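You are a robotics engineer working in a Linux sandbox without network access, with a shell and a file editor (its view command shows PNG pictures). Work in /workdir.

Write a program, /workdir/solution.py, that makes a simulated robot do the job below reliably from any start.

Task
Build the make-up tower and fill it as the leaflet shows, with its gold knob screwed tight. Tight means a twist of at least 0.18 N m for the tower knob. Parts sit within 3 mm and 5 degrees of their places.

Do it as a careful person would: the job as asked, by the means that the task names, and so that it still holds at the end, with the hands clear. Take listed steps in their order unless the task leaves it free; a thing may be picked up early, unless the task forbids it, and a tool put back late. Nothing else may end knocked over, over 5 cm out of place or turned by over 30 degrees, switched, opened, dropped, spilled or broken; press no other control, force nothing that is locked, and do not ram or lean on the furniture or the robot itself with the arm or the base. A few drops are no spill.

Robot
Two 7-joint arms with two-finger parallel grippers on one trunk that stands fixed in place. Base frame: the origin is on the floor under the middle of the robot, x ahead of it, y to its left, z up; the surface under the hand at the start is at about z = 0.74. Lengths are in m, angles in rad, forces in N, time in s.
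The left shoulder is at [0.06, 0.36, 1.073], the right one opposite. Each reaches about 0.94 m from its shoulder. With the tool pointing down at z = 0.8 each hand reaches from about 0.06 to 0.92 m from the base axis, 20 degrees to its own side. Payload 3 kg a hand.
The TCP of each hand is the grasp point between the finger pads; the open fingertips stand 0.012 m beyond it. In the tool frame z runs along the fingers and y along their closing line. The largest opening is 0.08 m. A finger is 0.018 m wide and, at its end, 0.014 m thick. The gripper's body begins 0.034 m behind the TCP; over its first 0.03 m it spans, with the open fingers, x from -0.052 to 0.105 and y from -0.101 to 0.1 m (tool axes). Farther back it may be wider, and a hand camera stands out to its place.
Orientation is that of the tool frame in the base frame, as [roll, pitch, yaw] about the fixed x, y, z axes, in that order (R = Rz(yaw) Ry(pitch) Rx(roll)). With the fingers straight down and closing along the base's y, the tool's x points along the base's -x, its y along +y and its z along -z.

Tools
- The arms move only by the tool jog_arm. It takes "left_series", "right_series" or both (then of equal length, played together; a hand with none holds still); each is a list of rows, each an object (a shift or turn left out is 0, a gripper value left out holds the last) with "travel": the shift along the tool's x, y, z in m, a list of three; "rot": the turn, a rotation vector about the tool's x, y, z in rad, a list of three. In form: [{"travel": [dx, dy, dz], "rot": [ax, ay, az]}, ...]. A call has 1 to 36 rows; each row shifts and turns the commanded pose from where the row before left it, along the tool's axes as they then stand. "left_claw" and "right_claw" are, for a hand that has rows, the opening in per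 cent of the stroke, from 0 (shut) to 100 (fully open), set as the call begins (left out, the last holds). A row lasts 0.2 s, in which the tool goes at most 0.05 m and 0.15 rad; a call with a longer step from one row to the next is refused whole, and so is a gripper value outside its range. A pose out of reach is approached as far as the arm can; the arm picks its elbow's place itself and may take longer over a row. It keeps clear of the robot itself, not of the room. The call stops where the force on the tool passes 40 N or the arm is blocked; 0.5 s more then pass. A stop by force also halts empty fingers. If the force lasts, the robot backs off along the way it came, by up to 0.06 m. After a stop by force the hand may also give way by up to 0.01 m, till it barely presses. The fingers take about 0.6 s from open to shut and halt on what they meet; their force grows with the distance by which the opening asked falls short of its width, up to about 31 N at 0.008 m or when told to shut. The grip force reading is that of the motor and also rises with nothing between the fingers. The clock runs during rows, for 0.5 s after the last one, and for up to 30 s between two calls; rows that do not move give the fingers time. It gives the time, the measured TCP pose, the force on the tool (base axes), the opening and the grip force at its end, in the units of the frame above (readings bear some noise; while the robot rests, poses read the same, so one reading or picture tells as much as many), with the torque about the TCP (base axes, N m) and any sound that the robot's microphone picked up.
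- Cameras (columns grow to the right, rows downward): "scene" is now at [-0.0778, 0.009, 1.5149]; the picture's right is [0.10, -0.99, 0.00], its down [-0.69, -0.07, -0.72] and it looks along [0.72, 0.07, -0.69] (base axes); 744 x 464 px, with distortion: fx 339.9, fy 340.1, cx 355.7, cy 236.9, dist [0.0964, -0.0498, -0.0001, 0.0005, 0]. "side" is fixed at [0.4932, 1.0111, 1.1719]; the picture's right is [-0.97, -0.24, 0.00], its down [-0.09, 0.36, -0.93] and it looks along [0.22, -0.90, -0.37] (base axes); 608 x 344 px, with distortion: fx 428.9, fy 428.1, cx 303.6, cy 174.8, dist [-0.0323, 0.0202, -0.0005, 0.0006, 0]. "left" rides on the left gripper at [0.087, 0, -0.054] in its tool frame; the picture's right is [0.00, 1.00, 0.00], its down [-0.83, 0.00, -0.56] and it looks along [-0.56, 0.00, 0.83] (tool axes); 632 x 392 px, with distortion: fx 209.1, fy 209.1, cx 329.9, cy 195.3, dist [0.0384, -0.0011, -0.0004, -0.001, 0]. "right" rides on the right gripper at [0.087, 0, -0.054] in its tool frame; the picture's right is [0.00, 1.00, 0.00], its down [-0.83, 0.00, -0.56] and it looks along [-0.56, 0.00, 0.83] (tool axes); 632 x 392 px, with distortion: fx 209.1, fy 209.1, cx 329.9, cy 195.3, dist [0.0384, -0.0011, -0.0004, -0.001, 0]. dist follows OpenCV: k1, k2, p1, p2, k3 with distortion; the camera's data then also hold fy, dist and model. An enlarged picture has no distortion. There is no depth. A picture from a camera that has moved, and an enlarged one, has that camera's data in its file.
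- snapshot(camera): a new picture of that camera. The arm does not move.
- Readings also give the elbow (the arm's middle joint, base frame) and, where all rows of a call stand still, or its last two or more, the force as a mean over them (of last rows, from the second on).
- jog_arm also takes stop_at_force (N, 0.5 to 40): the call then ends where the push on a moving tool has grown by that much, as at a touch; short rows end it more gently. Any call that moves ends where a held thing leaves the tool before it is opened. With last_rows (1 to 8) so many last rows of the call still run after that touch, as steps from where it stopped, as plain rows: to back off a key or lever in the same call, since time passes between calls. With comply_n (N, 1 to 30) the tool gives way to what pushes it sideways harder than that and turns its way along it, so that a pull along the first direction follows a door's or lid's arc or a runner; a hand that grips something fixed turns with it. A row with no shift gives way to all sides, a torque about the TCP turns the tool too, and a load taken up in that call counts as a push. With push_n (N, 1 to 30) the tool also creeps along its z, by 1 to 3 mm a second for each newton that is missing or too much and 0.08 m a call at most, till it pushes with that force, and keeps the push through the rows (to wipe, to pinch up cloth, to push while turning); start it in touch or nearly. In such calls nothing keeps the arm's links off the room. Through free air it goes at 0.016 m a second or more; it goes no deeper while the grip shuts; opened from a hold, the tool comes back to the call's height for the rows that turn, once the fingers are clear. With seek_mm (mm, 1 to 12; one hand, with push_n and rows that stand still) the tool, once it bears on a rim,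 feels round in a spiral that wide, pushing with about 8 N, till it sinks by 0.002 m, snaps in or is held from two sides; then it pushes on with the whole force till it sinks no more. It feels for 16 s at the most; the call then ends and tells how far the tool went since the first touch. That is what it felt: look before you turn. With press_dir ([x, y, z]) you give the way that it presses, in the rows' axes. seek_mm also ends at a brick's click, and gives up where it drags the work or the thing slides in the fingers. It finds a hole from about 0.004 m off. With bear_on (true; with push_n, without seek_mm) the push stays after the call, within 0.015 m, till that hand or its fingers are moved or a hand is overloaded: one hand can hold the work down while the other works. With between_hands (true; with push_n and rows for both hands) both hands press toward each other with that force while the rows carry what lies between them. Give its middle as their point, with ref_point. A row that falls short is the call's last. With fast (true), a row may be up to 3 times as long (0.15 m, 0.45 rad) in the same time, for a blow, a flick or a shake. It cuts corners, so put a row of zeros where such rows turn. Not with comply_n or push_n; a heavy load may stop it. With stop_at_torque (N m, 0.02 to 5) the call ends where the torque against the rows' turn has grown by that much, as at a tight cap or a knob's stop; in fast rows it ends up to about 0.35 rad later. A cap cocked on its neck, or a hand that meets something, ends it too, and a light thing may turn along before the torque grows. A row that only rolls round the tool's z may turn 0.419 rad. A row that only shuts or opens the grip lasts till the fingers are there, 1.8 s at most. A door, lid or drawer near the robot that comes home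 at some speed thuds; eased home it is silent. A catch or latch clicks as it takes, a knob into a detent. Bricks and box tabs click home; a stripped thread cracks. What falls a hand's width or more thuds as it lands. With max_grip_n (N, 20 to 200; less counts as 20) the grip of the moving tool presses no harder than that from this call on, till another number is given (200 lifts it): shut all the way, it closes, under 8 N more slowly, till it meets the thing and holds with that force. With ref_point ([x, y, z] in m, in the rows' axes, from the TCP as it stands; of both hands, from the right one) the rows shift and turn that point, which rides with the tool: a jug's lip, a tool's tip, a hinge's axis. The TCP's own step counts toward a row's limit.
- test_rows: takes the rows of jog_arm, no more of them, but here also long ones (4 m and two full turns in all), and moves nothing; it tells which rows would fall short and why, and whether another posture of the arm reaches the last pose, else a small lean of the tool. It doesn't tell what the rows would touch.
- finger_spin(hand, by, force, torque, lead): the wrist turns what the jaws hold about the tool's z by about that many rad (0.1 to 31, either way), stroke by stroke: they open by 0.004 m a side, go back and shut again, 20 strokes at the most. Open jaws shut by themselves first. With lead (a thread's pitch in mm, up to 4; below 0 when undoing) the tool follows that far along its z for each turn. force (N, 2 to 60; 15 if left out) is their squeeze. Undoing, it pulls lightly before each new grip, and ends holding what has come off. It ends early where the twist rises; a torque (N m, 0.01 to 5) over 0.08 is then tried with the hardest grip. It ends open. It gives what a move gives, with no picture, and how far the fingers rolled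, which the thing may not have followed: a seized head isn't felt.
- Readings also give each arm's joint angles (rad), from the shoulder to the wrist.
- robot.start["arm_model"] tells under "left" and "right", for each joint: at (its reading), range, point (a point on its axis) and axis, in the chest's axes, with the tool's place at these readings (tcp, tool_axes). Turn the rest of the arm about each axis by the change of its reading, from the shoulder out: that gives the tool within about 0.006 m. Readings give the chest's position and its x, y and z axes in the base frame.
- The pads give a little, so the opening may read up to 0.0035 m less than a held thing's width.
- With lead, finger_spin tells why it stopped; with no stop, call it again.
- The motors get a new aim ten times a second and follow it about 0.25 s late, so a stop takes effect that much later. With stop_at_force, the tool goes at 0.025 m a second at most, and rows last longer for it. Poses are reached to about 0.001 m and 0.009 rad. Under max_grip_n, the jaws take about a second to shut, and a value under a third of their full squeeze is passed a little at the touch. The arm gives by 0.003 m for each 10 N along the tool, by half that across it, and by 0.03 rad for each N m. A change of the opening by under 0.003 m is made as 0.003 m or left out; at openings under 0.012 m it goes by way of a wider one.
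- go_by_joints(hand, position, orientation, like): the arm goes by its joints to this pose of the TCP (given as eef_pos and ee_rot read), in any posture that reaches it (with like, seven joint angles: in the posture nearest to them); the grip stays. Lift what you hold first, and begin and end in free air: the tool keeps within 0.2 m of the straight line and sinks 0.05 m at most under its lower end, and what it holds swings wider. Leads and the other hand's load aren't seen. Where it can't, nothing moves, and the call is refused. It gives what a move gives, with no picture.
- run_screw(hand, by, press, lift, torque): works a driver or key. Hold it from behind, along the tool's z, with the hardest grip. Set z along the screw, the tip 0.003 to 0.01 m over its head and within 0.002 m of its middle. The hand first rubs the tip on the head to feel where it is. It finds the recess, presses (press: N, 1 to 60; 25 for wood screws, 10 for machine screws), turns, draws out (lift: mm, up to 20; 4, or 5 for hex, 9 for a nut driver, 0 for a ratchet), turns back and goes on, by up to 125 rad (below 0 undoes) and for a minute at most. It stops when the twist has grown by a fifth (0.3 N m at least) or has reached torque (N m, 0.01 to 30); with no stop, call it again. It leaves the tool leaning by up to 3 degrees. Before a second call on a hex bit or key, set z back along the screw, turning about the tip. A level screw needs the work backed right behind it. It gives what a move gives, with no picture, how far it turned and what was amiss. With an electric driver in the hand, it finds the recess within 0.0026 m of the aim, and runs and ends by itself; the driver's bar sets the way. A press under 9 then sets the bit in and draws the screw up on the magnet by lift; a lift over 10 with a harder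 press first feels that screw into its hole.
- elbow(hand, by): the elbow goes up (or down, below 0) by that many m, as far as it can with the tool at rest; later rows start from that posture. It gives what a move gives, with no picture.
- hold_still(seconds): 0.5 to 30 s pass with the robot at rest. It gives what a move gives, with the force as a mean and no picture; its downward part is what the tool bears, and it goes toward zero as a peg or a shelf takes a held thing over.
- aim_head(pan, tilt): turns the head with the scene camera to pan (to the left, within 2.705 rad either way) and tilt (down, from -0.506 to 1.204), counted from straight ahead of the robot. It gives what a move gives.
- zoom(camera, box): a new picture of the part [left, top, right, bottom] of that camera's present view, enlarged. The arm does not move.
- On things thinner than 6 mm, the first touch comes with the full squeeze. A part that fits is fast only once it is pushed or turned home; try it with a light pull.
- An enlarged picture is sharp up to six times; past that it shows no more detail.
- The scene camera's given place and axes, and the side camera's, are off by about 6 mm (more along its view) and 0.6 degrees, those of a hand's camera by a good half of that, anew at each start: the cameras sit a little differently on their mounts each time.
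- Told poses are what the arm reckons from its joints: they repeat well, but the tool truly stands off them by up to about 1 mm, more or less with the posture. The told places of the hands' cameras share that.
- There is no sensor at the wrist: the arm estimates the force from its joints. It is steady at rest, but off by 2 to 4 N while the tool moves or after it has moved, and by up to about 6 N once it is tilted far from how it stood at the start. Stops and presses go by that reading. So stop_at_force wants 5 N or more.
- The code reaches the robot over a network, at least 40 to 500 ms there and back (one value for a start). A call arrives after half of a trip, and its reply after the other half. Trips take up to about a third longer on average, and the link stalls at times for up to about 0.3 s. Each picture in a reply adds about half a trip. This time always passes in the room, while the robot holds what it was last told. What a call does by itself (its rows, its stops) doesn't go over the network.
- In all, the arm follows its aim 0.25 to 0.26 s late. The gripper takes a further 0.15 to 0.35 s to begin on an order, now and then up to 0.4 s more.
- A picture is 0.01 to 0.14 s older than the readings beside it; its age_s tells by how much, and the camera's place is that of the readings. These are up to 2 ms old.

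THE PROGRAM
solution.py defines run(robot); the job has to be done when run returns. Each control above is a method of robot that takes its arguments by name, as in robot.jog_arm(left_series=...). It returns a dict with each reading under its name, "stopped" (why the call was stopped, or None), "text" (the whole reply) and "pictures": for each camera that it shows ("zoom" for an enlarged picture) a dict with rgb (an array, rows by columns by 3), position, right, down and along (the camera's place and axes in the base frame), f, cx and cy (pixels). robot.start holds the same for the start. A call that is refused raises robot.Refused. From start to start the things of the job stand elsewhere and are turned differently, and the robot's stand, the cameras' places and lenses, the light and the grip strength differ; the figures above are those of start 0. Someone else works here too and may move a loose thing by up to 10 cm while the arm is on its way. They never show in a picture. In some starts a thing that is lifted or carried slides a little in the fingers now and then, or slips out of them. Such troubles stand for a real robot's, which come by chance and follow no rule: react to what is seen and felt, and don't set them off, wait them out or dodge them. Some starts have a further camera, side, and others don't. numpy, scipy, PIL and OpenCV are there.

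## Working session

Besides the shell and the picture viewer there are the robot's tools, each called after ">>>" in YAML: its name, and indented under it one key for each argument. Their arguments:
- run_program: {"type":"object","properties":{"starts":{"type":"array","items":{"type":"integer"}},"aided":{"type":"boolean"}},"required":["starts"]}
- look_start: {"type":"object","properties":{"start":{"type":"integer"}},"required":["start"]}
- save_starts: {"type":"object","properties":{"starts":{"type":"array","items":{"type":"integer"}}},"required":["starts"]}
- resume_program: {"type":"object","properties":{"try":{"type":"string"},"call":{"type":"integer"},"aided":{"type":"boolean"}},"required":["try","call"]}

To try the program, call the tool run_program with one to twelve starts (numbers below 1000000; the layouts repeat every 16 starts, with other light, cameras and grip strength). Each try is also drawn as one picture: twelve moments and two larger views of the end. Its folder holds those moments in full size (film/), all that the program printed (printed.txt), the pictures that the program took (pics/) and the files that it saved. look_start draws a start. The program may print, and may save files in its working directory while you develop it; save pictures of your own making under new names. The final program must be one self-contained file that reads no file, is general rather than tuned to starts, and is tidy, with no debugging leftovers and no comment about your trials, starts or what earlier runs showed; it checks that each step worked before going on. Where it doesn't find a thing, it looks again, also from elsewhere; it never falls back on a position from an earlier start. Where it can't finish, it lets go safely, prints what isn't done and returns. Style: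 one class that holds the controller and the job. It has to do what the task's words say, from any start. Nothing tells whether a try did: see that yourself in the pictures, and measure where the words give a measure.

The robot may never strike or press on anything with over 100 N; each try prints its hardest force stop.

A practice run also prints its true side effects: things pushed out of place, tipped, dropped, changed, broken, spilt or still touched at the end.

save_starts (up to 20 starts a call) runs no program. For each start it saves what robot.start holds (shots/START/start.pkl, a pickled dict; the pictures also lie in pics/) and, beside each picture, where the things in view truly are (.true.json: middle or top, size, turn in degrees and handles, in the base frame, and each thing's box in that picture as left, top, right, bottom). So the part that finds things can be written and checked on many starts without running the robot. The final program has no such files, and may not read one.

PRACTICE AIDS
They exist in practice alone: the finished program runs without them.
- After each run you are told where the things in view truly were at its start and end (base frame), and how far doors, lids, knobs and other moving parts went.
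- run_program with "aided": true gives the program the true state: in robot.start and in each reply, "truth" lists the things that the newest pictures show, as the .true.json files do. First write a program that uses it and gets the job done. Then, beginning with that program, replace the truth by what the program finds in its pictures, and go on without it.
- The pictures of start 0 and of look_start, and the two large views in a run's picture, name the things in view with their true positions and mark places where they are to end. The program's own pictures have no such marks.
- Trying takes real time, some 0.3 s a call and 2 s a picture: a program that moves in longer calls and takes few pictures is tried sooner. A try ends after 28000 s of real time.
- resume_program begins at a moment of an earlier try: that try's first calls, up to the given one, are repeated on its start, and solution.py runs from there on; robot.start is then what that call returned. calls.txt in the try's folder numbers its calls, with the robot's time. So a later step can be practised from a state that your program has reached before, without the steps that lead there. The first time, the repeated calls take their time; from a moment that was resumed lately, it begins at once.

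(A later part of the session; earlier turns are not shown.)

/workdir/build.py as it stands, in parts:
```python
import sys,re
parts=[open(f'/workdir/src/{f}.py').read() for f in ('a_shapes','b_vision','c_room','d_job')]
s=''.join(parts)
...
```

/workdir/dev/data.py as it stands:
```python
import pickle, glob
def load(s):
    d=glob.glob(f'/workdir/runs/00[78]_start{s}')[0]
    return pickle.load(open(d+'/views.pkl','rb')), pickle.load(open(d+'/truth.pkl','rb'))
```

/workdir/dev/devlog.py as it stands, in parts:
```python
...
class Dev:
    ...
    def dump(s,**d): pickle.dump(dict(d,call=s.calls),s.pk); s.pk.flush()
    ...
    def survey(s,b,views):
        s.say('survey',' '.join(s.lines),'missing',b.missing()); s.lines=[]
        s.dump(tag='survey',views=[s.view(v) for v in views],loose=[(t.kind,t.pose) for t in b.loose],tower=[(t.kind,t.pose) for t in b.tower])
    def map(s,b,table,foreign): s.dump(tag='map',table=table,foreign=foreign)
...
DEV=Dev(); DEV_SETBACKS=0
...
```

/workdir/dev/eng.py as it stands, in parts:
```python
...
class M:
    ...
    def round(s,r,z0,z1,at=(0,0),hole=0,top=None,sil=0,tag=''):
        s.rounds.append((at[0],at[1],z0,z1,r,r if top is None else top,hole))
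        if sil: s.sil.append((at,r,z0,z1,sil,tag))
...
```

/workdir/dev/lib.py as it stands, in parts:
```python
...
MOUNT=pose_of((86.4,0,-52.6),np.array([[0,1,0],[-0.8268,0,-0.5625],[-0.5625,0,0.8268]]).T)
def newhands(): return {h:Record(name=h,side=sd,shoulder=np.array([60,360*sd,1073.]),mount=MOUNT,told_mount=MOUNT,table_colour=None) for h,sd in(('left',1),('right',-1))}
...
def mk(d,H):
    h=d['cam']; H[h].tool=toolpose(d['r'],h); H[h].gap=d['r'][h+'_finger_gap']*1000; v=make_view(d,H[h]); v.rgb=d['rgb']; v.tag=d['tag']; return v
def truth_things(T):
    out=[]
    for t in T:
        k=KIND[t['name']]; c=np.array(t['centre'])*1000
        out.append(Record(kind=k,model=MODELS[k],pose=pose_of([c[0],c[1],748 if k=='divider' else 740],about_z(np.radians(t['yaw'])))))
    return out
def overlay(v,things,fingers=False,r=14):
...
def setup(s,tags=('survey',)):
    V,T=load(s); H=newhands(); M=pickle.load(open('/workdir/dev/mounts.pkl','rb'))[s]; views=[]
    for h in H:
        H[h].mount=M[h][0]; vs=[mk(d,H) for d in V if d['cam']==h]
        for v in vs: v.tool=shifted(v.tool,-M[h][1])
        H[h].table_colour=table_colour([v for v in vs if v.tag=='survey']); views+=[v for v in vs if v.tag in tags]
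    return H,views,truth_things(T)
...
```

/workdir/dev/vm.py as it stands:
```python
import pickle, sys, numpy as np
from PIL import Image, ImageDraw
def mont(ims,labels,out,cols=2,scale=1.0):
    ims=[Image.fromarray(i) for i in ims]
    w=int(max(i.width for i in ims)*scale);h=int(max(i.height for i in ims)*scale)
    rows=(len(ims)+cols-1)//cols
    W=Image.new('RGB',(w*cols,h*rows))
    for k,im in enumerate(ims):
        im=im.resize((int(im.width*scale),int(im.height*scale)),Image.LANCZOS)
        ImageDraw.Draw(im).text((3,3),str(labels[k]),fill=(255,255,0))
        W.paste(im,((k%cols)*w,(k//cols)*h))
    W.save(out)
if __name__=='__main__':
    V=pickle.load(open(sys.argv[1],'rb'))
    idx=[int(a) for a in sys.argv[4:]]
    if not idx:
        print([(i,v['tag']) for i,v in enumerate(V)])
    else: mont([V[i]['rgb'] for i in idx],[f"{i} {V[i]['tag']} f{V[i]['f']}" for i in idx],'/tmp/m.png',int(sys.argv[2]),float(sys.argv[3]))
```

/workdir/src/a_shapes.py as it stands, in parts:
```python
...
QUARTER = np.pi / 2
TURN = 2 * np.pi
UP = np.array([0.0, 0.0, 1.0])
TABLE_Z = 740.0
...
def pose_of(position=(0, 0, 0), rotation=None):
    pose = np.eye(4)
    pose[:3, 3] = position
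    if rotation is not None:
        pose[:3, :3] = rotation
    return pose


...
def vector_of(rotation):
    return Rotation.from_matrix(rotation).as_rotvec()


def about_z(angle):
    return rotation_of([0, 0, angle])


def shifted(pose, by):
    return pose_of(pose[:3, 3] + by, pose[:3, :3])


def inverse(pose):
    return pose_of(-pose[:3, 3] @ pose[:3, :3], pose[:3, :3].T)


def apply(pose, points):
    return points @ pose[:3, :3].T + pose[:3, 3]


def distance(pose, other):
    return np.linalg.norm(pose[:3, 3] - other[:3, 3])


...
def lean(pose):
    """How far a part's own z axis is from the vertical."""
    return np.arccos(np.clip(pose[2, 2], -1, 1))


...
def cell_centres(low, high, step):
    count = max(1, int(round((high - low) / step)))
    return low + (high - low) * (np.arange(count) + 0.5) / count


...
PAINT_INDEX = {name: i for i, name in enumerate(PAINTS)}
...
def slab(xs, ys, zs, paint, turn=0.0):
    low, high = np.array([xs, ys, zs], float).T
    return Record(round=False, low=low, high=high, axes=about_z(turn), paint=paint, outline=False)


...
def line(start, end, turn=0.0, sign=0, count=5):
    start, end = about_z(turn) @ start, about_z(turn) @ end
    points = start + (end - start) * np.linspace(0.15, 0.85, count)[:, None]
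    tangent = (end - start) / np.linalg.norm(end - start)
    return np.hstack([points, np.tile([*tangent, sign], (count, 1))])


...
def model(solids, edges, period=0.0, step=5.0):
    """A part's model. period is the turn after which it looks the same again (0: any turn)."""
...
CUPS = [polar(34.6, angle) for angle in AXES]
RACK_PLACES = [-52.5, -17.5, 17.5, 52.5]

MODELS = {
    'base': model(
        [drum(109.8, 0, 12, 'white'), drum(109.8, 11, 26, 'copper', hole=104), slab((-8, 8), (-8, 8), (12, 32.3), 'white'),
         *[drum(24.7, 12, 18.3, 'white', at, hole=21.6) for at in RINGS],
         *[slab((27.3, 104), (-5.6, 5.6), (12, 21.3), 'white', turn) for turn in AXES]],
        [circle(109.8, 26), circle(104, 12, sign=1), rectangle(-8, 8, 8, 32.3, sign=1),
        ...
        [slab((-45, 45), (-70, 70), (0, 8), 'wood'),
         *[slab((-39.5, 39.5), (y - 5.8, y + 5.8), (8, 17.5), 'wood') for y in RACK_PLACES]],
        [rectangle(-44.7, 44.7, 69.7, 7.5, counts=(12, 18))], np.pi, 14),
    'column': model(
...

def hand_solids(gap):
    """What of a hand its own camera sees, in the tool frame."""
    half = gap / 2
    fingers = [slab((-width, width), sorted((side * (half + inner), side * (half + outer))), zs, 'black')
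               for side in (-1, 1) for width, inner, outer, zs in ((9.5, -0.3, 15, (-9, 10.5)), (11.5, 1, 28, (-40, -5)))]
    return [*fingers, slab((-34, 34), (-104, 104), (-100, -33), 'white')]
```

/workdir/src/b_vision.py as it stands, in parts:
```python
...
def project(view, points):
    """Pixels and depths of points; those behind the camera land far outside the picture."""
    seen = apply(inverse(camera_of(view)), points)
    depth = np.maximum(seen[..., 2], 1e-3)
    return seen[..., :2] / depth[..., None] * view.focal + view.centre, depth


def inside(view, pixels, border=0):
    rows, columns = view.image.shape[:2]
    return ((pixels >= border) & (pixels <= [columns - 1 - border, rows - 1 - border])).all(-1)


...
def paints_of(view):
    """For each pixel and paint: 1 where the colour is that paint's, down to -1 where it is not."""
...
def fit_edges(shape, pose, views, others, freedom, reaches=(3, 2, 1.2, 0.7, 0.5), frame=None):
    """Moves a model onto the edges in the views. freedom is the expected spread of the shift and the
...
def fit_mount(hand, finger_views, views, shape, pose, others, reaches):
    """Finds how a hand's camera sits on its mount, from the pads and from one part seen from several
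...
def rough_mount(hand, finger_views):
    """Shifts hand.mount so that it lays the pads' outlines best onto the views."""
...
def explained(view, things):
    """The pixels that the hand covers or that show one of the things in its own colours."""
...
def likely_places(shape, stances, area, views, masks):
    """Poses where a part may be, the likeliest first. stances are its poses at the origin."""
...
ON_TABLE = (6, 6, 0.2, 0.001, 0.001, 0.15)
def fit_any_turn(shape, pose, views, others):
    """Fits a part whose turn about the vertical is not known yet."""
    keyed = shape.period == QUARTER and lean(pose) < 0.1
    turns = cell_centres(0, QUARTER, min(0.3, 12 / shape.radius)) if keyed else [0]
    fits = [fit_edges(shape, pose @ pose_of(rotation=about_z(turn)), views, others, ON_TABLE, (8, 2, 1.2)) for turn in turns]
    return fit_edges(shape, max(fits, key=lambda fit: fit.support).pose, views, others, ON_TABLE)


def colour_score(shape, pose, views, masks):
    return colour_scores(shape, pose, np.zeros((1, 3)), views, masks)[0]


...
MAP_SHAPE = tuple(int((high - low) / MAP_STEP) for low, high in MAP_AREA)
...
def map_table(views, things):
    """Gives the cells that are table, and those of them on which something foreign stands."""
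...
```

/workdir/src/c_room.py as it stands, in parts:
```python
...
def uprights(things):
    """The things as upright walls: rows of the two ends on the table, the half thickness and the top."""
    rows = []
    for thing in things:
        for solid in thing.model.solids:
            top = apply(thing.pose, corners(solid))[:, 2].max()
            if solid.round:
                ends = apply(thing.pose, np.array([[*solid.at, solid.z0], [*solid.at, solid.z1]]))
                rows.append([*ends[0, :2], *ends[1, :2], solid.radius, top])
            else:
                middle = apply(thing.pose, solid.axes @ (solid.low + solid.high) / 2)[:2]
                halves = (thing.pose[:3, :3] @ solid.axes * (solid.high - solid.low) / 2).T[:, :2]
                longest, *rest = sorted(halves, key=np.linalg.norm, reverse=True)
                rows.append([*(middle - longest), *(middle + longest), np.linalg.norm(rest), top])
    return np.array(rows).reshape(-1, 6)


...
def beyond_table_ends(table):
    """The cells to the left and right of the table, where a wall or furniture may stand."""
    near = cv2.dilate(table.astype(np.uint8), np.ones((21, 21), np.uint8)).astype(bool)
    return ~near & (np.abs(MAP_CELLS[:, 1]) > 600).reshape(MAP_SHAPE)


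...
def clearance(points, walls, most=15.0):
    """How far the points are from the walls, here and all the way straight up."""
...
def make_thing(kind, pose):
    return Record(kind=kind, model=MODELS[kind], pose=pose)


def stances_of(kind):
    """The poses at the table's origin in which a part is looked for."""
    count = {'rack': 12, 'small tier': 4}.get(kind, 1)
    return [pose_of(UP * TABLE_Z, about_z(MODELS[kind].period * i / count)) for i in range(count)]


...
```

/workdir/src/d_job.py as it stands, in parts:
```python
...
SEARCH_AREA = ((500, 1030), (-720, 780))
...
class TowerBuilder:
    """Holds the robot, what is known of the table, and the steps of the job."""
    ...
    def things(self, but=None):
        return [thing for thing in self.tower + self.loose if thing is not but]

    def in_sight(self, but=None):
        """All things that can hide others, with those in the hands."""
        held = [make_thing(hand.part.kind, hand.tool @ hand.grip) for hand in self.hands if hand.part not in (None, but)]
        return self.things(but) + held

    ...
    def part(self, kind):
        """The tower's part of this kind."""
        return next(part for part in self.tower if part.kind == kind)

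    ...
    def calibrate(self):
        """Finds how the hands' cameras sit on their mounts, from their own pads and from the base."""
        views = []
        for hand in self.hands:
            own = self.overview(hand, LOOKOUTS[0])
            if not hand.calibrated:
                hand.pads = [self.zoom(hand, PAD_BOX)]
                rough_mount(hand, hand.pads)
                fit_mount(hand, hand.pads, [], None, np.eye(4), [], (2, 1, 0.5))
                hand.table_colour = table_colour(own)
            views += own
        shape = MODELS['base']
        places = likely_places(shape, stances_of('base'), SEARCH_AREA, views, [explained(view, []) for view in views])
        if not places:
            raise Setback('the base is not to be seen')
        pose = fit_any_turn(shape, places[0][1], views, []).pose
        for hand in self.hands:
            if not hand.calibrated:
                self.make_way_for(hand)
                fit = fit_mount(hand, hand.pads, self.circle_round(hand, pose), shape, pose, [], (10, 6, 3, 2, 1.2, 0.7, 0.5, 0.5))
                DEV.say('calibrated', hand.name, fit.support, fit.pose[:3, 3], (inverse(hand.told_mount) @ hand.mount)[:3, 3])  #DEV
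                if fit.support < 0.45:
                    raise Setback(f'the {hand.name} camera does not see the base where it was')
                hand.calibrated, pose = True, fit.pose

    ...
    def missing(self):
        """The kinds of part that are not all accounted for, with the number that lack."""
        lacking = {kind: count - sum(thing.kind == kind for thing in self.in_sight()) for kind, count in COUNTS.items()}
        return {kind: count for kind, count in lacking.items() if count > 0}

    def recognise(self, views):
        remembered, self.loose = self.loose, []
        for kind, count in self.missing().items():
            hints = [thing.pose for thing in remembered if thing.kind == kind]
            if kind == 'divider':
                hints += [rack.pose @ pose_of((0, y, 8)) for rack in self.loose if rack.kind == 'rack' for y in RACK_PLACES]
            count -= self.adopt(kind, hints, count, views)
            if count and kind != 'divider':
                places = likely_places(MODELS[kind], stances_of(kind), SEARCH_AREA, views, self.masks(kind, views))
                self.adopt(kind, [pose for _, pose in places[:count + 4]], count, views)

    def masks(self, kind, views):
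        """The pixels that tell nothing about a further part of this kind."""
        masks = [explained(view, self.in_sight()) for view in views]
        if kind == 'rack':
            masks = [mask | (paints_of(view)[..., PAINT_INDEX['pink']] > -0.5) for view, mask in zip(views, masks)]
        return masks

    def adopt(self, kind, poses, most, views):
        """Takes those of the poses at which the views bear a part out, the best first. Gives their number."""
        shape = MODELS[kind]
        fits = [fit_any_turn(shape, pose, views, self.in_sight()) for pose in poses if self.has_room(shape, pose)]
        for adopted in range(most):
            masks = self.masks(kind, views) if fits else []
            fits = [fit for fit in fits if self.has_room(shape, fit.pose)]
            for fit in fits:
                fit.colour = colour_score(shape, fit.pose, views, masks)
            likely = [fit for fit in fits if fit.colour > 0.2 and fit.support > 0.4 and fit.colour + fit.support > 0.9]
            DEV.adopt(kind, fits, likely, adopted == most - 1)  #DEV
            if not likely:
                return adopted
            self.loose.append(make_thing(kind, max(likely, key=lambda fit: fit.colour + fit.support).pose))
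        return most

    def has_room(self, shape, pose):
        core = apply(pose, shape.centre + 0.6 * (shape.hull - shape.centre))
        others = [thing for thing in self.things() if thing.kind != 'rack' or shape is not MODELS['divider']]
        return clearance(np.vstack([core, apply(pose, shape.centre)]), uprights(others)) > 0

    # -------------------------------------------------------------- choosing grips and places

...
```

```bash
cd /workdir; cat > dev/off.py <<'E'
exec(open('/workdir/dev/lib.py').read())
exec(compile(open('/workdir/src/d_job.py').read(),'d_job','exec'))
exec(open('/workdir/dev/devlog.py').read())
DEV.f=sys.stdout; DEV.dump=lambda **d:None
def fake(H):
    b=TowerBuilder.__new__(TowerBuilder); b.hands=list(H.values())
    for h in b.hands: h.part=None
    b.loose=[]; b.tower=[]; b.foreign=np.zeros((0,6)); return b
def mapimg(table,foreign,things):
    im=np.zeros((*MAP_SHAPE,3),np.uint8); im[table]=(90,140,90); im[foreign]=(255,60,60); im=cv2.resize(im,None,fx=2,fy=2,interpolation=0)
    for t in things:
        for w in uprights([t]):
            p=lambda x,y:(int((y+800)/2.5),int((x-450)/2.5)); cv2.line(im,p(*w[:2]),p(*w[2:4]),(255,255,255),max(1,int(w[4]/1.25)))
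    return im[::-1,::-1].copy()
E
cat > dev/t7.py <<'E'
exec(open('/workdir/dev/off.py').read())
for s in map(int,sys.argv[1:]):
    H,views,th=setup(s); b=fake(H); t0=time.time(); b.recognise(views); DEV.survey(b,views)
    miss=[t.kind for t in th if min([distance(t.pose,o.pose) for o in b.loose if o.kind==t.kind]+[99])>4]
    table,foreign=map_table(views,b.things()); print(s,round(time.time()-t0),'MISS' if miss else '',miss)
    pickle.dump(([(t.kind,t.pose) for t in b.loose],table,foreign),open(f'/workdir/dev/world{s%16}.pkl','wb'))
E
(python dev/t7.py 16 17 18 19 20 21 22 23 > /tmp/a.txt 2>&1 &  python dev/t7.py 24 25 26 27 28 29 30 31 > /tmp/b.txt 2>&1; wait); cat /tmp/a.txt /tmp/b.txt | cut -c1-330
```

```text
[0 0] survey bas84/83 (54/45) lar76/82 (73/56) sma57/84 (57/83) (rac70/0) col68/91 (14/44) pot85/84 pot83/84 pot83/80 pot75/85 (74/75) lip59/80 lip56/76 lip48/80 lip34/79 bot68/86 bot68/86 bot67/85 bot65/82 kno65/86 missing {'rack': 1, 'divider': 4}
16 25 MISS ['divider', 'divider', 'divider', 'divider']
[0 0] survey bas83/85 (54/47) lar72/83 (71/74) sma73/83 (32/48) (rac59/0) col80/94 (10/27) pot85/84 pot83/85 pot82/85 pot47/81 lip58/83 lip61/80 lip48/83 lip38/87 bot71/87 bot67/84 bot67/84 bot63/83 kno64/93 missing {'rack': 1, 'divider': 4}
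17 30 MISS ['divider', 'divider', 'divider', 'divider']
[0 0] survey bas87/88 (86/87) lar77/86 (76/81) sma71/86 (rac63/0) col72/95 (19/57) pot86/86 pot83/87 pot82/83 pot77/83 (81/75) lip66/85 lip53/84 lip48/89 lip41/82 (27/44) bot69/88 bot70/87 bot65/89 bot65/86 kno72/90 (69/87) missing {'rack': 1, 'divider': 4}
18 29 MISS ['divider', 'divider', 'divider', 'divider']
[0 0] survey bas85/77 (85/77) lar76/79 (58/42) sma61/73 (-5/6) (rac48/0) col64/91 (63/91) pot83/79 pot83/79 pot76/80 pot83/73 (31/0) lip56/79 lip56/79 lip46/80 lip22/72 bot70/85 bot68/86 bot65/86 bot67/86 (41/48) kno64/89 (65/87) missing {'rack': 1, 'divider': 4}
19 29 MISS ['divider', 'divider', 'divider', 'divider']
[0 0] survey bas81/86 (65/48) lar77/83 (77/82) sma67/81 (rac69/0) col75/90 (75/90) pot83/83 pot80/85 pot82/82 pot55/78 lip57/81 lip52/76 lip51/77 lip44/83 bot68/88 bot70/83 bot68/84 bot59/85 (36/39) kno71/94 (70/92) missing {'rack': 1, 'divider': 4}
20 24 MISS ['divider', 'divider', 'divider', 'divider']
[0 0] survey bas87/92 (74/47) lar77/83 (59/45) sma63/84 (rac62/0) col69/94 (13/29) pot82/84 pot81/85 pot73/85 pot72/86 (55/42) lip62/86 lip61/86 lip44/87 lip47/78 bot72/88 bot71/88 bot67/86 bot67/82 kno72/92 missing {'rack': 1, 'divider': 4}
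21 25 MISS ['divider', 'divider', 'divider', 'divider']
[0 0] survey bas78/90 (52/49) lar71/84 (57/47) sma61/86 (58/64) (rac59/0) col51/88 (51/88) pot84/85 pot82/87 pot83/84 pot81/84 lip60/84 lip57/84 lip58/82 lip41/81 (15/41) bot75/90 bot75/88 bot73/89 bot70/86 (15/48) kno67/92 missing {'rack': 1, 'divider': 4}
22 29 MISS ['divider', 'divider', 'divider', 'divider']
[0 0] survey bas81/87 (67/68) lar65/81 (51/55) sma63/87 (63/86) (rac52/0) col80/97 (45/46) pot81/88 pot83/85 pot83/84 pot79/79 lip64/83 lip58/83 lip58/82 lip51/82 bot69/88 bot66/88 bot69/85 bot67/88 kno70/89 (13/44) missing {'rack': 1, 'divider': 4}
23 27 MISS ['divider', 'divider', 'divider', 'divider']
[0 0] survey bas82/84 (71/44) lar76/85 (34/43) sma58/83 (rac57/0) col70/91 (13/19) pot86/86 pot82/85 pot84/83 pot83/82 lip64/80 lip56/82 lip49/81 lip37/82 bot73/87 bot69/87 bot69/87 bot68/86 kno68/92 missing {'rack': 1, 'divider': 4}
24 25 MISS ['divider', 'divider', 'divider', 'divider']
[0 0] survey bas85/88 (41/40) lar75/85 (75/85) sma69/85 (rac61/0) col83/97 (43/48) pot81/88 pot83/85 pot83/84 pot83/81 (83/80) lip62/84 lip61/81 lip53/86 lip42/81 bot71/88 bot67/87 bot65/88 bot65/87 kno71/87 (61/46) missing {'rack': 1, 'divider': 4}
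25 28 MISS ['divider', 'divider', 'divider', 'divider']
[0 0] survey bas79/79 (79/79) lar76/83 (76/83) sma63/79 (64/76) (rac64/0) col74/90 (15/18) pot81/87 pot85/81 pot80/85 pot80/84 lip57/76 lip52/78 lip52/78 lip53/72 bot69/85 bot64/83 bot64/82 bot63/78 (8/43) kno63/81 (64/80) missing {'rack': 1, 'divider': 4}
26 30 MISS ['divider', 'divider', 'divider', 'divider']
[0 0] survey bas86/84 (52/44) lar76/86 (76/86) sma74/85 (-12/47) (rac56/0) col70/96 (70/95) pot83/82 pot80/85 pot80/84 pot81/83 (18/5) lip59/85 lip55/82 lip52/84 lip44/87 bot72/89 bot71/89 bot67/87 bot61/88 kno59/81 missing {'rack': 1, 'divider': 4}
27 28 MISS ['divider', 'divider', 'divider', 'divider']
[0 0] survey bas82/87 (54/48) lar75/85 (75/84) sma44/84 (rac68/0) col81/96 (66/70) pot86/85 pot82/84 pot84/81 pot75/80 lip65/84 lip60/86 lip57/84 lip56/85 (14/50) bot69/91 bot70/89 bot64/86 bot62/86 kno67/92 missing {'rack': 1, 'divider': 4}
28 24 MISS ['divider', 'divider', 'divider', 'divider']
[0 0] survey bas77/77 (59/38) lar74/79 (55/40) sma57/78 (rac60/0) col78/89 (68/59) pot85/83 pot84/80 pot82/80 pot80/77 (37/40) lip51/80 lip56/74 lip51/78 lip31/79 bot66/89 bot69/85 bot68/85 bot69/83 (6/36) kno56/90 (54/71) missing {'rack': 1, 'divider': 4}
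29 23 MISS ['divider', 'divider', 'divider', 'divider']
[0 0] survey bas83/62 (49/37) lar54/65 (26/37) sma48/55 (rac55/0) col59/75 (12/36) pot81/77 pot65/77 pot78/64 pot68/62 (54/35) lip53/70 lip48/71 lip42/75 lip56/59 bot63/66 bot52/72 bot48/66 bot45/65 (17/33) kno50/69 missing {'rack': 1, 'divider': 4}
30 30 MISS ['base', 'pot', 'divider', 'pot', 'divider', 'pot', 'divider', 'pot', 'divider', 'small tier', 'bottle', 'lipstick', 'bottle', 'lipstick']
[0 0] survey bas80/79 (58/43) lar68/84 (49/43) sma63/81 (rac53/0) col80/96 (26/49) pot83/85 pot83/82 pot76/85 pot83/77 (83/76) lip57/82 lip52/85 lip53/80 lip53/78 bot64/88 bot64/86 bot62/86 bot40/85 kno72/85 missing {'rack': 1, 'divider': 4}
31 28 MISS ['divider', 'divider', 'divider', 'divider']
```

```bash
cd /workdir; sed -i 's/rectangle(-44.7, 44.7, 69.7, 7.5, counts=(12, 18))/rectangle(-44.9, 44.9, 69.9, 7.9, counts=(12, 18))/' src/a_shapes.py
python - <<'E'
exec(open('/workdir/dev/lib.py').read())
s=30;h='right'
V,T=load(s); H=newhands(); th=truth_things(T)
F=[mk(d,H) for d in V if d['tag']=='fing' and d['cam']==h]; B=[mk(d,H) for d in V if d['tag']=='base' and d['cam']==h]
B.append([mk(d,H) for d in V if d['tag']=='survey' and d['cam']==h][1])
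def show(): 
    e=inverse(MOUNT)@H[h].mount; print(e[:3,3],vector_of(e[:3,:3])*1000)
rough_mount(H[h],F);show(); fit_mount(H[h],F,[],th[0].model,th[0].pose,[],(2,1,0.5));show(); m=H[h].mount
r=fit_mount(H[h],F,B[:4],th[0].model,th[0].pose,th[1:],(10,6,3,2,1.2,0.7,0.5,0.5));show(); print(r.support,(r.pose-th[0].pose)[:3,3])
ims=[overlay(v,[Record(model=th[0].model,pose=r.pose)]) for v in B]+[overlay(F[0],[],True)]
mont(ims,range(9),'/tmp/m.png',3,0.8)
E
```

```text
[ 0. -4.  3.] [0. 0. 0.]
[-0.515 -2.737  1.379] [23.295 -4.407 -0.949]
[-0.872 -5.149  2.597] [-3.019 -1.498 -1.754]
0.8703125 [ 0.471 -0.314  0.274]
```

View /tmp/m.png

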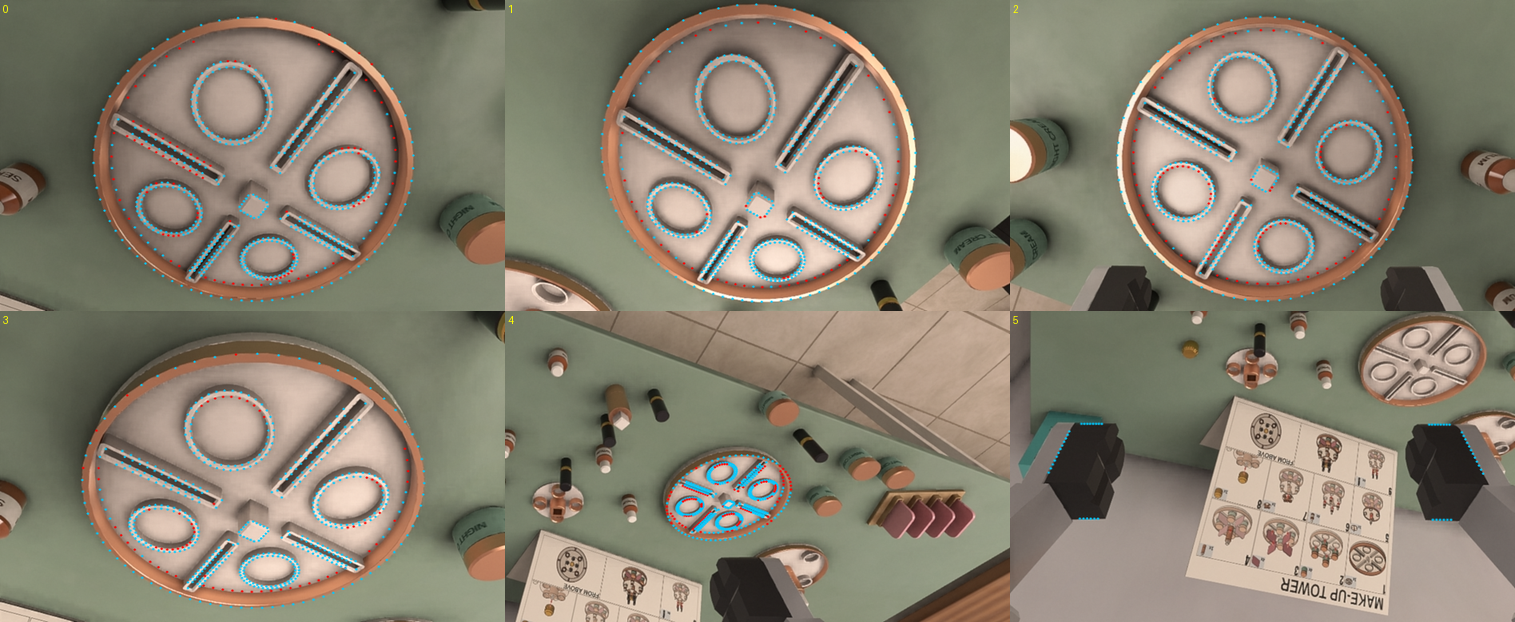

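```bash
cd /workdir; cat > dev/t1.py <<'E'
exec(open('/workdir/dev/lib.py').read())
out={}; old=pickle.load(open('/workdir/dev/mounts.pkl','rb'))
for s in range(16,32):
    V,T=load(s); H=newhands(); th=truth_things(T); out[s]={}; line_=''
    for h in H:
        F=[mk(d,H) for d in V if d['tag']=='fing' and d['cam']==h]; B=[mk(d,H) for d in V if d['tag']=='base' and d['cam']==h]
        S=[mk(d,H) for d in V if d['tag']=='survey' and d['cam']==h][1]
        rough_mount(H[h],F)
        p0=shifted(th[0].pose,[4,-3,0])@pose_of(rotation=about_z(0.02))
        r=fit_mount(H[h],F,B,th[0].model,p0,[],(10,6,3,2,1.2,0.7,0.5,0.5))
        e=inverse(old[s][h][0])@H[h].mount; f=fit_edges(th[0].model,r.pose,[S],[],ON_TABLE)
        line_+=f"{r.support:.2f} {e[:3,3].round(2)} {(vector_of(e[:3,:3])*1000).round(1)} far{(f.pose-r.pose)[:2,3].round(1)} | "
        out[s][h]=(H[h].mount,(r.pose-th[0].pose)[:3,3])
    print(s,line_)
pickle.dump(out,open('/workdir/dev/mounts.pkl','wb'))
E
python dev/t1.py
```

```text
16 0.85 [-0.07 -0.08  0.03] [-0.8  0.4 -0.5] far[ 1.1 -0.2] | 0.75 [ 0.07  0.07 -0.02] [ 0.6 -0.6  0. ] far[-0.8 -1.5] | 
17 0.85 [-0.1  -0.01  0.  ] [-0.1  0.6 -0.4] far[0.3 0.6] | 0.89 [ 0.07 -0.01 -0.  ] [-0.2 -0.4  0.5] far[ 0.3 -0.3] | 
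18 0.88 [ 0.07 -0.05  0.01] [-0.5 -0.5  0.2] far[ 0.3 -0.6] | 0.84 [-0.24 -0.01  0.02] [-0.   1.4 -1.5] far[-0.8  0.9] | 
19 0.80 [ 0.07 -0.03  0.01] [-0.3 -0.5  0.3] far[-0.  -0.6] | 0.87 [ 0.16  0.06 -0.01] [ 0.6 -1.1  0.6] far[-0.3 -1.4] | 
20 0.86 [ 0.09 -0.07  0.02] [-0.6 -0.6  0.3] far[ 0.4 -0.9] | 0.82 [-0.1  0.   0. ] [ 0.   0.6 -0.4] far[-0.3  0.5] | 
21 0.86 [-0.01 -0.03  0.01] [-0.4  0.  -0.2] far[0.3 0. ] | 0.88 [ 0.12 -0.04  0.01] [-0.4 -0.7  0.9] far[1.1 0. ] | 
22 0.87 [ 0.04 -0.12  0.03] [-1.1 -0.4  0.1] far[ 1. -1.] | 0.77 [ 0.11  0.01 -0.  ] [ 0.1 -0.7  0.4] far[-0.1 -0.9] | 
23 0.88 [ 0.19  0.01 -0.02] [ 0.2 -1.2  1. ] far[-0.8 -0.7] | 0.75 [ 0.09  0.02 -0.01] [ 0.3 -0.7  0.3] far[-0.2 -1. ] | 
24 0.77 [ 0.14 -0.08  0.02] [-0.8 -1.   0.6] far[ 0.1 -1.1] | 0.82 [ 0.04  0.03 -0.01] [ 0.4 -0.3  0.2] far[-0.2 -0.5] | 
25 0.86 [ 0.18 -0.1   0.01] [-0.9 -1.2  0.8] far[-0.1 -1. ] | 0.79 [-0.13  0.08 -0.03] [ 0.8  0.7 -0.8] far[-1.5 -0.4] | 
26 0.76 [-0.21 -0.04  0.01] [-0.5  1.4 -1. ] far[0.5 1.6] | 0.88 [-0.09 -0.02  0.01] [-0.2  0.6 -0.5] far[0.1 0.7] | 
27 0.84 [-0.1 -0.   0. ] [ 0.   0.6 -0.4] far[-0.1  0.8] | 0.82 [-0.13 -0.02  0.01] [-0.2  0.9 -0.5] far[0.2 1.2] | 
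28 0.85 [-0.13 -0.11  0.04] [-1.2  0.6 -1.1] far[ 1.9 -0.6] | 0.84 [ 0.05  0.03 -0.01] [ 0.3 -0.4  0.2] far[-0.4 -0.7] | 
29 0.81 [-0.09  0.03 -0.01] [ 0.3  0.6 -0.4] far[-0.4  1. ] | 0.75 [-0.08 -0.03  0.  ] [-0.2  0.6 -0.3] far[0.1 0.7] | 
30 0.87 [ 0.07 -0.07  0.02] [-0.7 -0.5  0.2] far[ 0.4 -0.9] | 0.87 [-0.84 -0.87  0.35] [-9.1  7.4 -1. ] far[ 0.8 -1. ] | 
31 0.85 [-0.05 -0.01 -0.  ] [-0.1  0.3 -0.3] far[0.1 0.4] | 0.72 [ 0.09 -0.03  0.01] [-0.3 -0.5  0.6] far[ 0.5 -0.4] | 
```

```bash
cd /workdir; sed -i '/fit_mount(hand, hand.pads, \[\], None/d' src/d_job.py
(python dev/t7.py 16 17 18 19 20 21 22 23 > /tmp/a.txt 2>&1 &  python dev/t7.py 24 25 26 27 28 29 30 31 > /tmp/b.txt 2>&1; wait); cat /tmp/a.txt /tmp/b.txt | sed -E 's/.*(\(?rac.*) col.* missing/\1/' | cut -c1-200
python - <<'E'
exec(open('/workdir/dev/off.py').read())
ims=[]
for s in range(16):
    th,table,foreign=pickle.load(open(f'/workdir/dev/world{s}.pkl','rb')); ims.append(mapimg(table,foreign|beyond_table_ends(table),[make_thing(*t) for t in th]))
mont(ims,range(16),'/tmp/m.png',3,0.72)
E
```

```text
rac61/84 (33/68) div86/96 div74/92 div79/79 div52/88 {}
16 27  []
rac60/87 (62/48) div86/90 div73/92 div70/91 div59/90 {}
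17 26  []
rac60/77 (61/73) div80/96 div69/89 div68/86 div27/94 {}
18 27  []
rac53/57 (43/48) div73/92 div77/82 div59/88 div71/53 {}
19 27  []
rac46/82 (50/75) div87/77 div38/80 div40/69 (div-39/79) {'divider': 1}
20 26 MISS ['divider', 'divider']
rac71/87 (74/69) div79/91 div80/84 div77/88 div60/89 {'bottle': 1}
21 24  []
rac60/81 (49/73) div74/95 div78/90 div63/92 div63/87 {}
22 25  []
rac42/46) {'rack': 1, 'divider': 4}
23 24 MISS ['divider', 'divider', 'divider', 'divider']
rac39/77 (49/50) div86/87 div82/87 (div-22/69) {'divider': 2}
24 26 MISS ['divider', 'divider']
rac48/61 (35/70) div79/92 div68/58 div37/77 (div-17/83) {'divider': 1}
25 24 MISS ['divider', 'divider']
rac62/85 (60/50) div87/91 div77/90 div75/75 div59/87 {}
26 25  []
rac42/59 (30/70) div74/64 div60/50 (div38/45) {'divider': 2}
27 26 MISS ['divider', 'divider', 'divider', 'divider']
rac55/84 (56/44) div65/89 div62/82 div21/94 (div-23/92) {'divider': 1}
28 26 MISS ['divider']
rac53/86 (40/57) div77/94 div80/90 div71/82 div60/88 {}
29 23  []
rac50/49 (50/41) div57/41 (div71/39) {'divider': 3}
30 26 MISS ['divider', 'divider', 'divider', 'divider']
rac40/62 (54/47) div79/49 (div17/50) {'divider': 3}
31 24 MISS ['divider', 'divider', 'divider', 'divider']
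```

View /tmp/m.png

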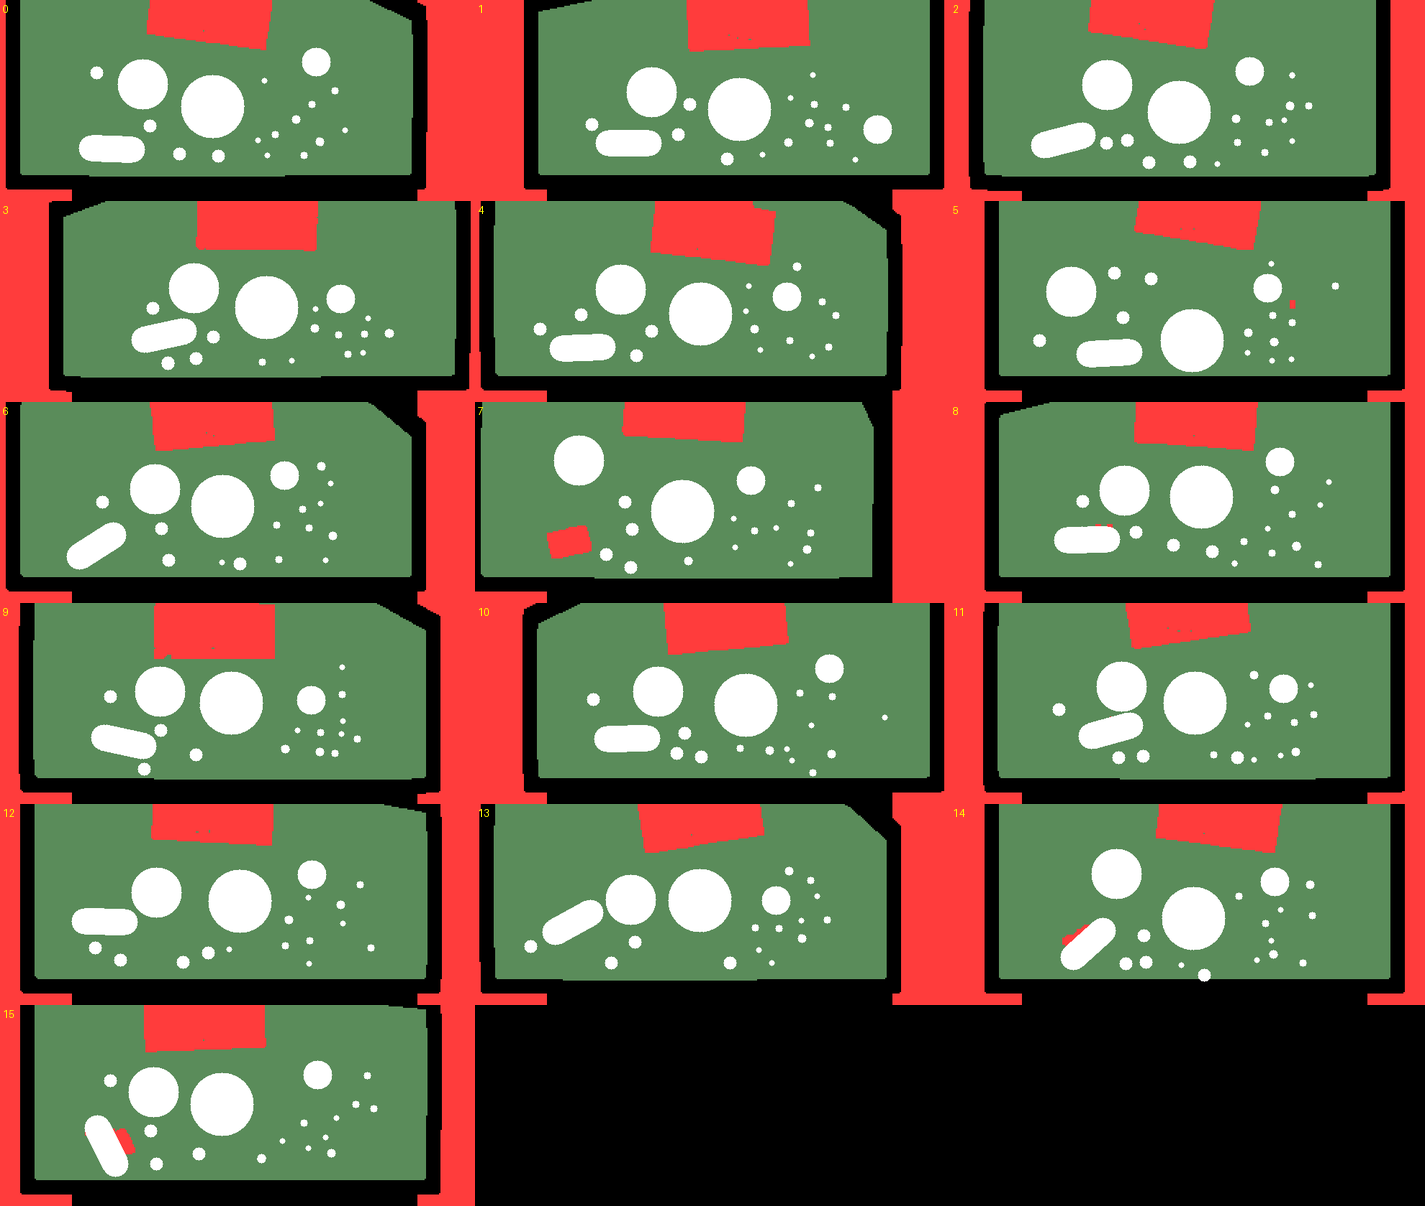

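```bash
cd /workdir; python - <<'E'
def sub(p,a,b,n=1):
    s=open(p).read(); assert a in s,(p,a); open(p,'w').write(s.replace(a,b,n))
A,B,C,D=[f'/workdir/src/{f}.py' for f in ('a_shapes','b_vision','c_room','d_job')]
sub(A,'''def hand_solids(gap):''','''def loaded_rack(places):
    """The model of the rack with dividers in these of its places."""
    rack, divider = MODELS['rack'], MODELS['divider']
    plates = [slab(*zip(solid.low + place, solid.high + place), solid.paint) for place in places for solid in divider.solids]
    edges = [divider.edges + [*place, 0, 0, 0, 0] for place in places]
    return model([*rack.solids, *plates], [rack.edges, *edges], np.pi if len(places) == len(RACK_PLACES) else TURN, 14)


def hand_solids(gap):''')
sub(A,"RACK_PLACES = [-52.5, -17.5, 17.5, 52.5]","RACK_PLACES = [np.array([0, y, 8]) for y in (-52.5, -17.5, 17.5, 52.5)]")
sub(A,"for y in RACK_PLACES]],","for _, y, _ in RACK_PLACES]],")
sub(B,'''    keyed = shape.period == QUARTER and lean(pose) < 0.1
    turns = cell_centres(0, QUARTER, min(0.3, 12 / shape.radius)) if keyed else [0]
''','''    span = {0: 0, QUARTER: QUARTER}.get(shape.period, 0.4)
    turns = cell_centres(-span / 2, span / 2, min(0.3, 12 / shape.radius))
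''')
sub(C,'''                longest, *rest = sorted(halves, key=np.linalg.norm, reverse=True)
                rows.append([*(middle - longest), *(middle + longest), np.linalg.norm(rest), top])
''','''                longest, across, _ = sorted(halves, key=np.linalg.norm, reverse=True)
                strips = cell_centres(-1, 1, 10 / max(np.linalg.norm(across), 5))
                for centre in middle + strips[:, None] * across:
                    rows.append([*(centre - longest), *(centre + longest), np.linalg.norm(across) / len(strips), top])
''')
sub(C,'''def stances_of(kind):
    """The poses at the table's origin in which a part is looked for."""
    count = {'rack': 12, 'small tier': 4}.get(kind, 1)
    return [pose_of(UP * TABLE_Z, about_z(MODELS[kind].period * i / count)) for i in range(count)]
''','''def stances_of(shape):
    """The upright poses at the table's origin in which a part is looked for."""
    lopsided = shape.period > QUARTER or shape is MODELS['small tier']
    return [pose_of(UP * TABLE_Z, about_z(turn)) for turn in (cell_centres(0, shape.period, 0.3) if lopsided else [0])]
''')
s=open(D).read(); i=s.index('    def recognise'); j=s.index('    def has_room')
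s=s[:i]+'''    def recognise(self, views):
        remembered, self.loose = self.loose, []
        for kind, count in self.missing().items():
            shape = self.rack_as_left(remembered) if kind == 'rack' else MODELS[kind]
            if kind == 'divider':
                self.adopt_racked(count, views)
                continue
            count -= self.adopt(kind, shape, [thing.pose for thing in remembered if thing.kind == kind], count, views)
            if count:
                places = likely_places(shape, stances_of(shape), SEARCH_AREA, views, self.masks(views))
                self.adopt(kind, shape, [pose for _, pose in places[:count + 4]], count, views)

    @staticmethod
    def rack_as_left(things):
        """The model of the rack with the dividers that it held among these things."""
        racks, dividers = ([thing.pose for thing in things if thing.kind == kind] for kind in ('rack', 'divider'))
        return loaded_rack([place for place in RACK_PLACES
                            if not racks or any(distance(racks[0] @ pose_of(place), pose) < 10 for pose in dividers)])

    def masks(self, views, more=()):
        """The pixels that tell nothing about a further part."""
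        return [explained(view, [*self.in_sight(), *more]) for view in views]

    def adopt(self, kind, shape, poses, most, views):
        """Takes those of the poses at which the views bear a part out, the best first. Gives their number."""
        fits = [fit_any_turn(shape, pose, views, self.in_sight()) for pose in poses if self.has_room(shape, pose)]
        for adopted in range(most):
            masks = self.masks(views) if fits else []
            fits = [fit for fit in fits if self.has_room(shape, fit.pose)]
            for fit in fits:
                fit.colour = colour_score(shape, fit.pose, views, masks)
            likely = [fit for fit in fits if fit.colour > 0.2 and fit.support > 0.4 and fit.colour + fit.support > 0.9]
            DEV.adopt(kind, fits, likely, adopted == most - 1)  #DEV
            if not likely:
                return adopted
            self.loose.append(make_thing(kind, max(likely, key=lambda fit: fit.colour + fit.support).pose))
        return most

    def adopt_racked(self, most, views):
        """Takes the dividers that the views show in the rack."""
        dividers = [make_thing('divider', rack.pose @ pose_of(place)) for rack in self.loose if rack.kind == 'rack' for place in RACK_PLACES]
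        scores = [colour_score(divider.model, divider.pose, views, self.masks(views, dividers[:i] + dividers[i + 1:]))
                  for i, divider in enumerate(dividers)]
        DEV.lines.append('div' + str(np.round(scores, 2)))  #DEV
        self.loose += [dividers[i] for i in np.argsort(scores)[::-1][:most] if scores[i] > 0.1]

'''+s[j:]
s=s.replace('''        others = [thing for thing in self.things() if thing.kind != 'rack' or shape is not MODELS['divider']]
        return clearance(np.vstack([core, apply(pose, shape.centre)]), uprights(others)) > 0''','''        return clearance(np.vstack([core, apply(pose, shape.centre)]), uprights(self.things())) > 0''')
s=s.replace("stances_of('base')","stances_of(shape)")
open(D,'w').write(s)
E
(python dev/t7.py 16 17 18 19 20 21 22 23 > /tmp/a.txt 2>&1 &  python dev/t7.py 24 25 26 27 28 29 30 31 > /tmp/b.txt 2>&1; wait); cat /tmp/a.txt /tmp/b.txt | sed -E 's/.*(\(?rac.*) col.* missing/\1/' | cut -c1-200
```

```text
rac80/91 (68/66) div[0.67 0.52 0.66 0.81] {}
16 30  []
rac79/91 (66/67) div[0.63 0.6  0.71 0.74] {}
17 27  []
rac76/94 (66/68) div[0.74 0.59 0.29 0.52] {}
18 33  []
rac81/89 (68/56) div[0.7  0.57 0.53 0.71] {}
19 35  []
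rac80/91 (81/90) div[0.88 0.63 0.68 0.76] {}
20 35  []
rac87/91 (53/58) div[0.69 0.61 0.62 0.8 ] {'bottle': 1}
21 31  []
rac81/93 (80/92) div[0.72 0.61 0.66 0.63] {}
22 28  []
rac66/91 (66/91) div[0.63 0.51 0.52 0.62] {}
23 25  []
rac71/89 (58/68) div[0.68 0.78 0.76 0.84] {}
24 28  []
rac60/89 (50/48) div[ 0.38 -0.05  0.53  0.67] {'divider': 1}
25 26 MISS ['divider']
rac76/88 (48/61) div[0.66 0.59 0.78 0.8 ] {}
26 31  []
rac73/91 (31/72) div[0.63 0.6  0.75 0.85] {}
27 32  []
rac74/90 (73/83) div[ 0.46 -0.22 -0.08  0.21] {'divider': 2}
28 34 MISS ['divider', 'divider']
rac78/90 (70/59) div[0.75 0.65 0.7  0.66] {}
29 31  []
rac86/90 (84/87) div[0.74 0.6  0.64 0.74] {}
30 30  []
rac67/90 (61/45) div[0.69 0.61 0.73 0.65] {}
31 26  []
```

```bash
cd /workdir; python - <<'E'
exec(open('/workdir/dev/off.py').read())
ims=[]
for s in (25,28):
    H,views,th=setup(s); dv=[t for t in th if t.kind=='divider']
    for v in views:
        P=project(v,np.vstack([apply(t.pose,t.model.hull) for t in dv]))[0]
        if inside(v,P).mean()>0.5:
            lo=np.maximum(P.min(0)-25,0).astype(int); hi=(P.max(0)+25).astype(int)
            a=v.rgb[lo[1]:hi[1],lo[0]:hi[0]]; p=(127*(paints_of(v)[lo[1]:hi[1],lo[0]:hi[0],PAINT_INDEX['pink']]+1)).astype(np.uint8)
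            ims.append(np.hstack([a,np.dstack([p]*3)]))
mont(ims,range(9),'/tmp/m.png',2,2)
E
```

```text
(no output)
```

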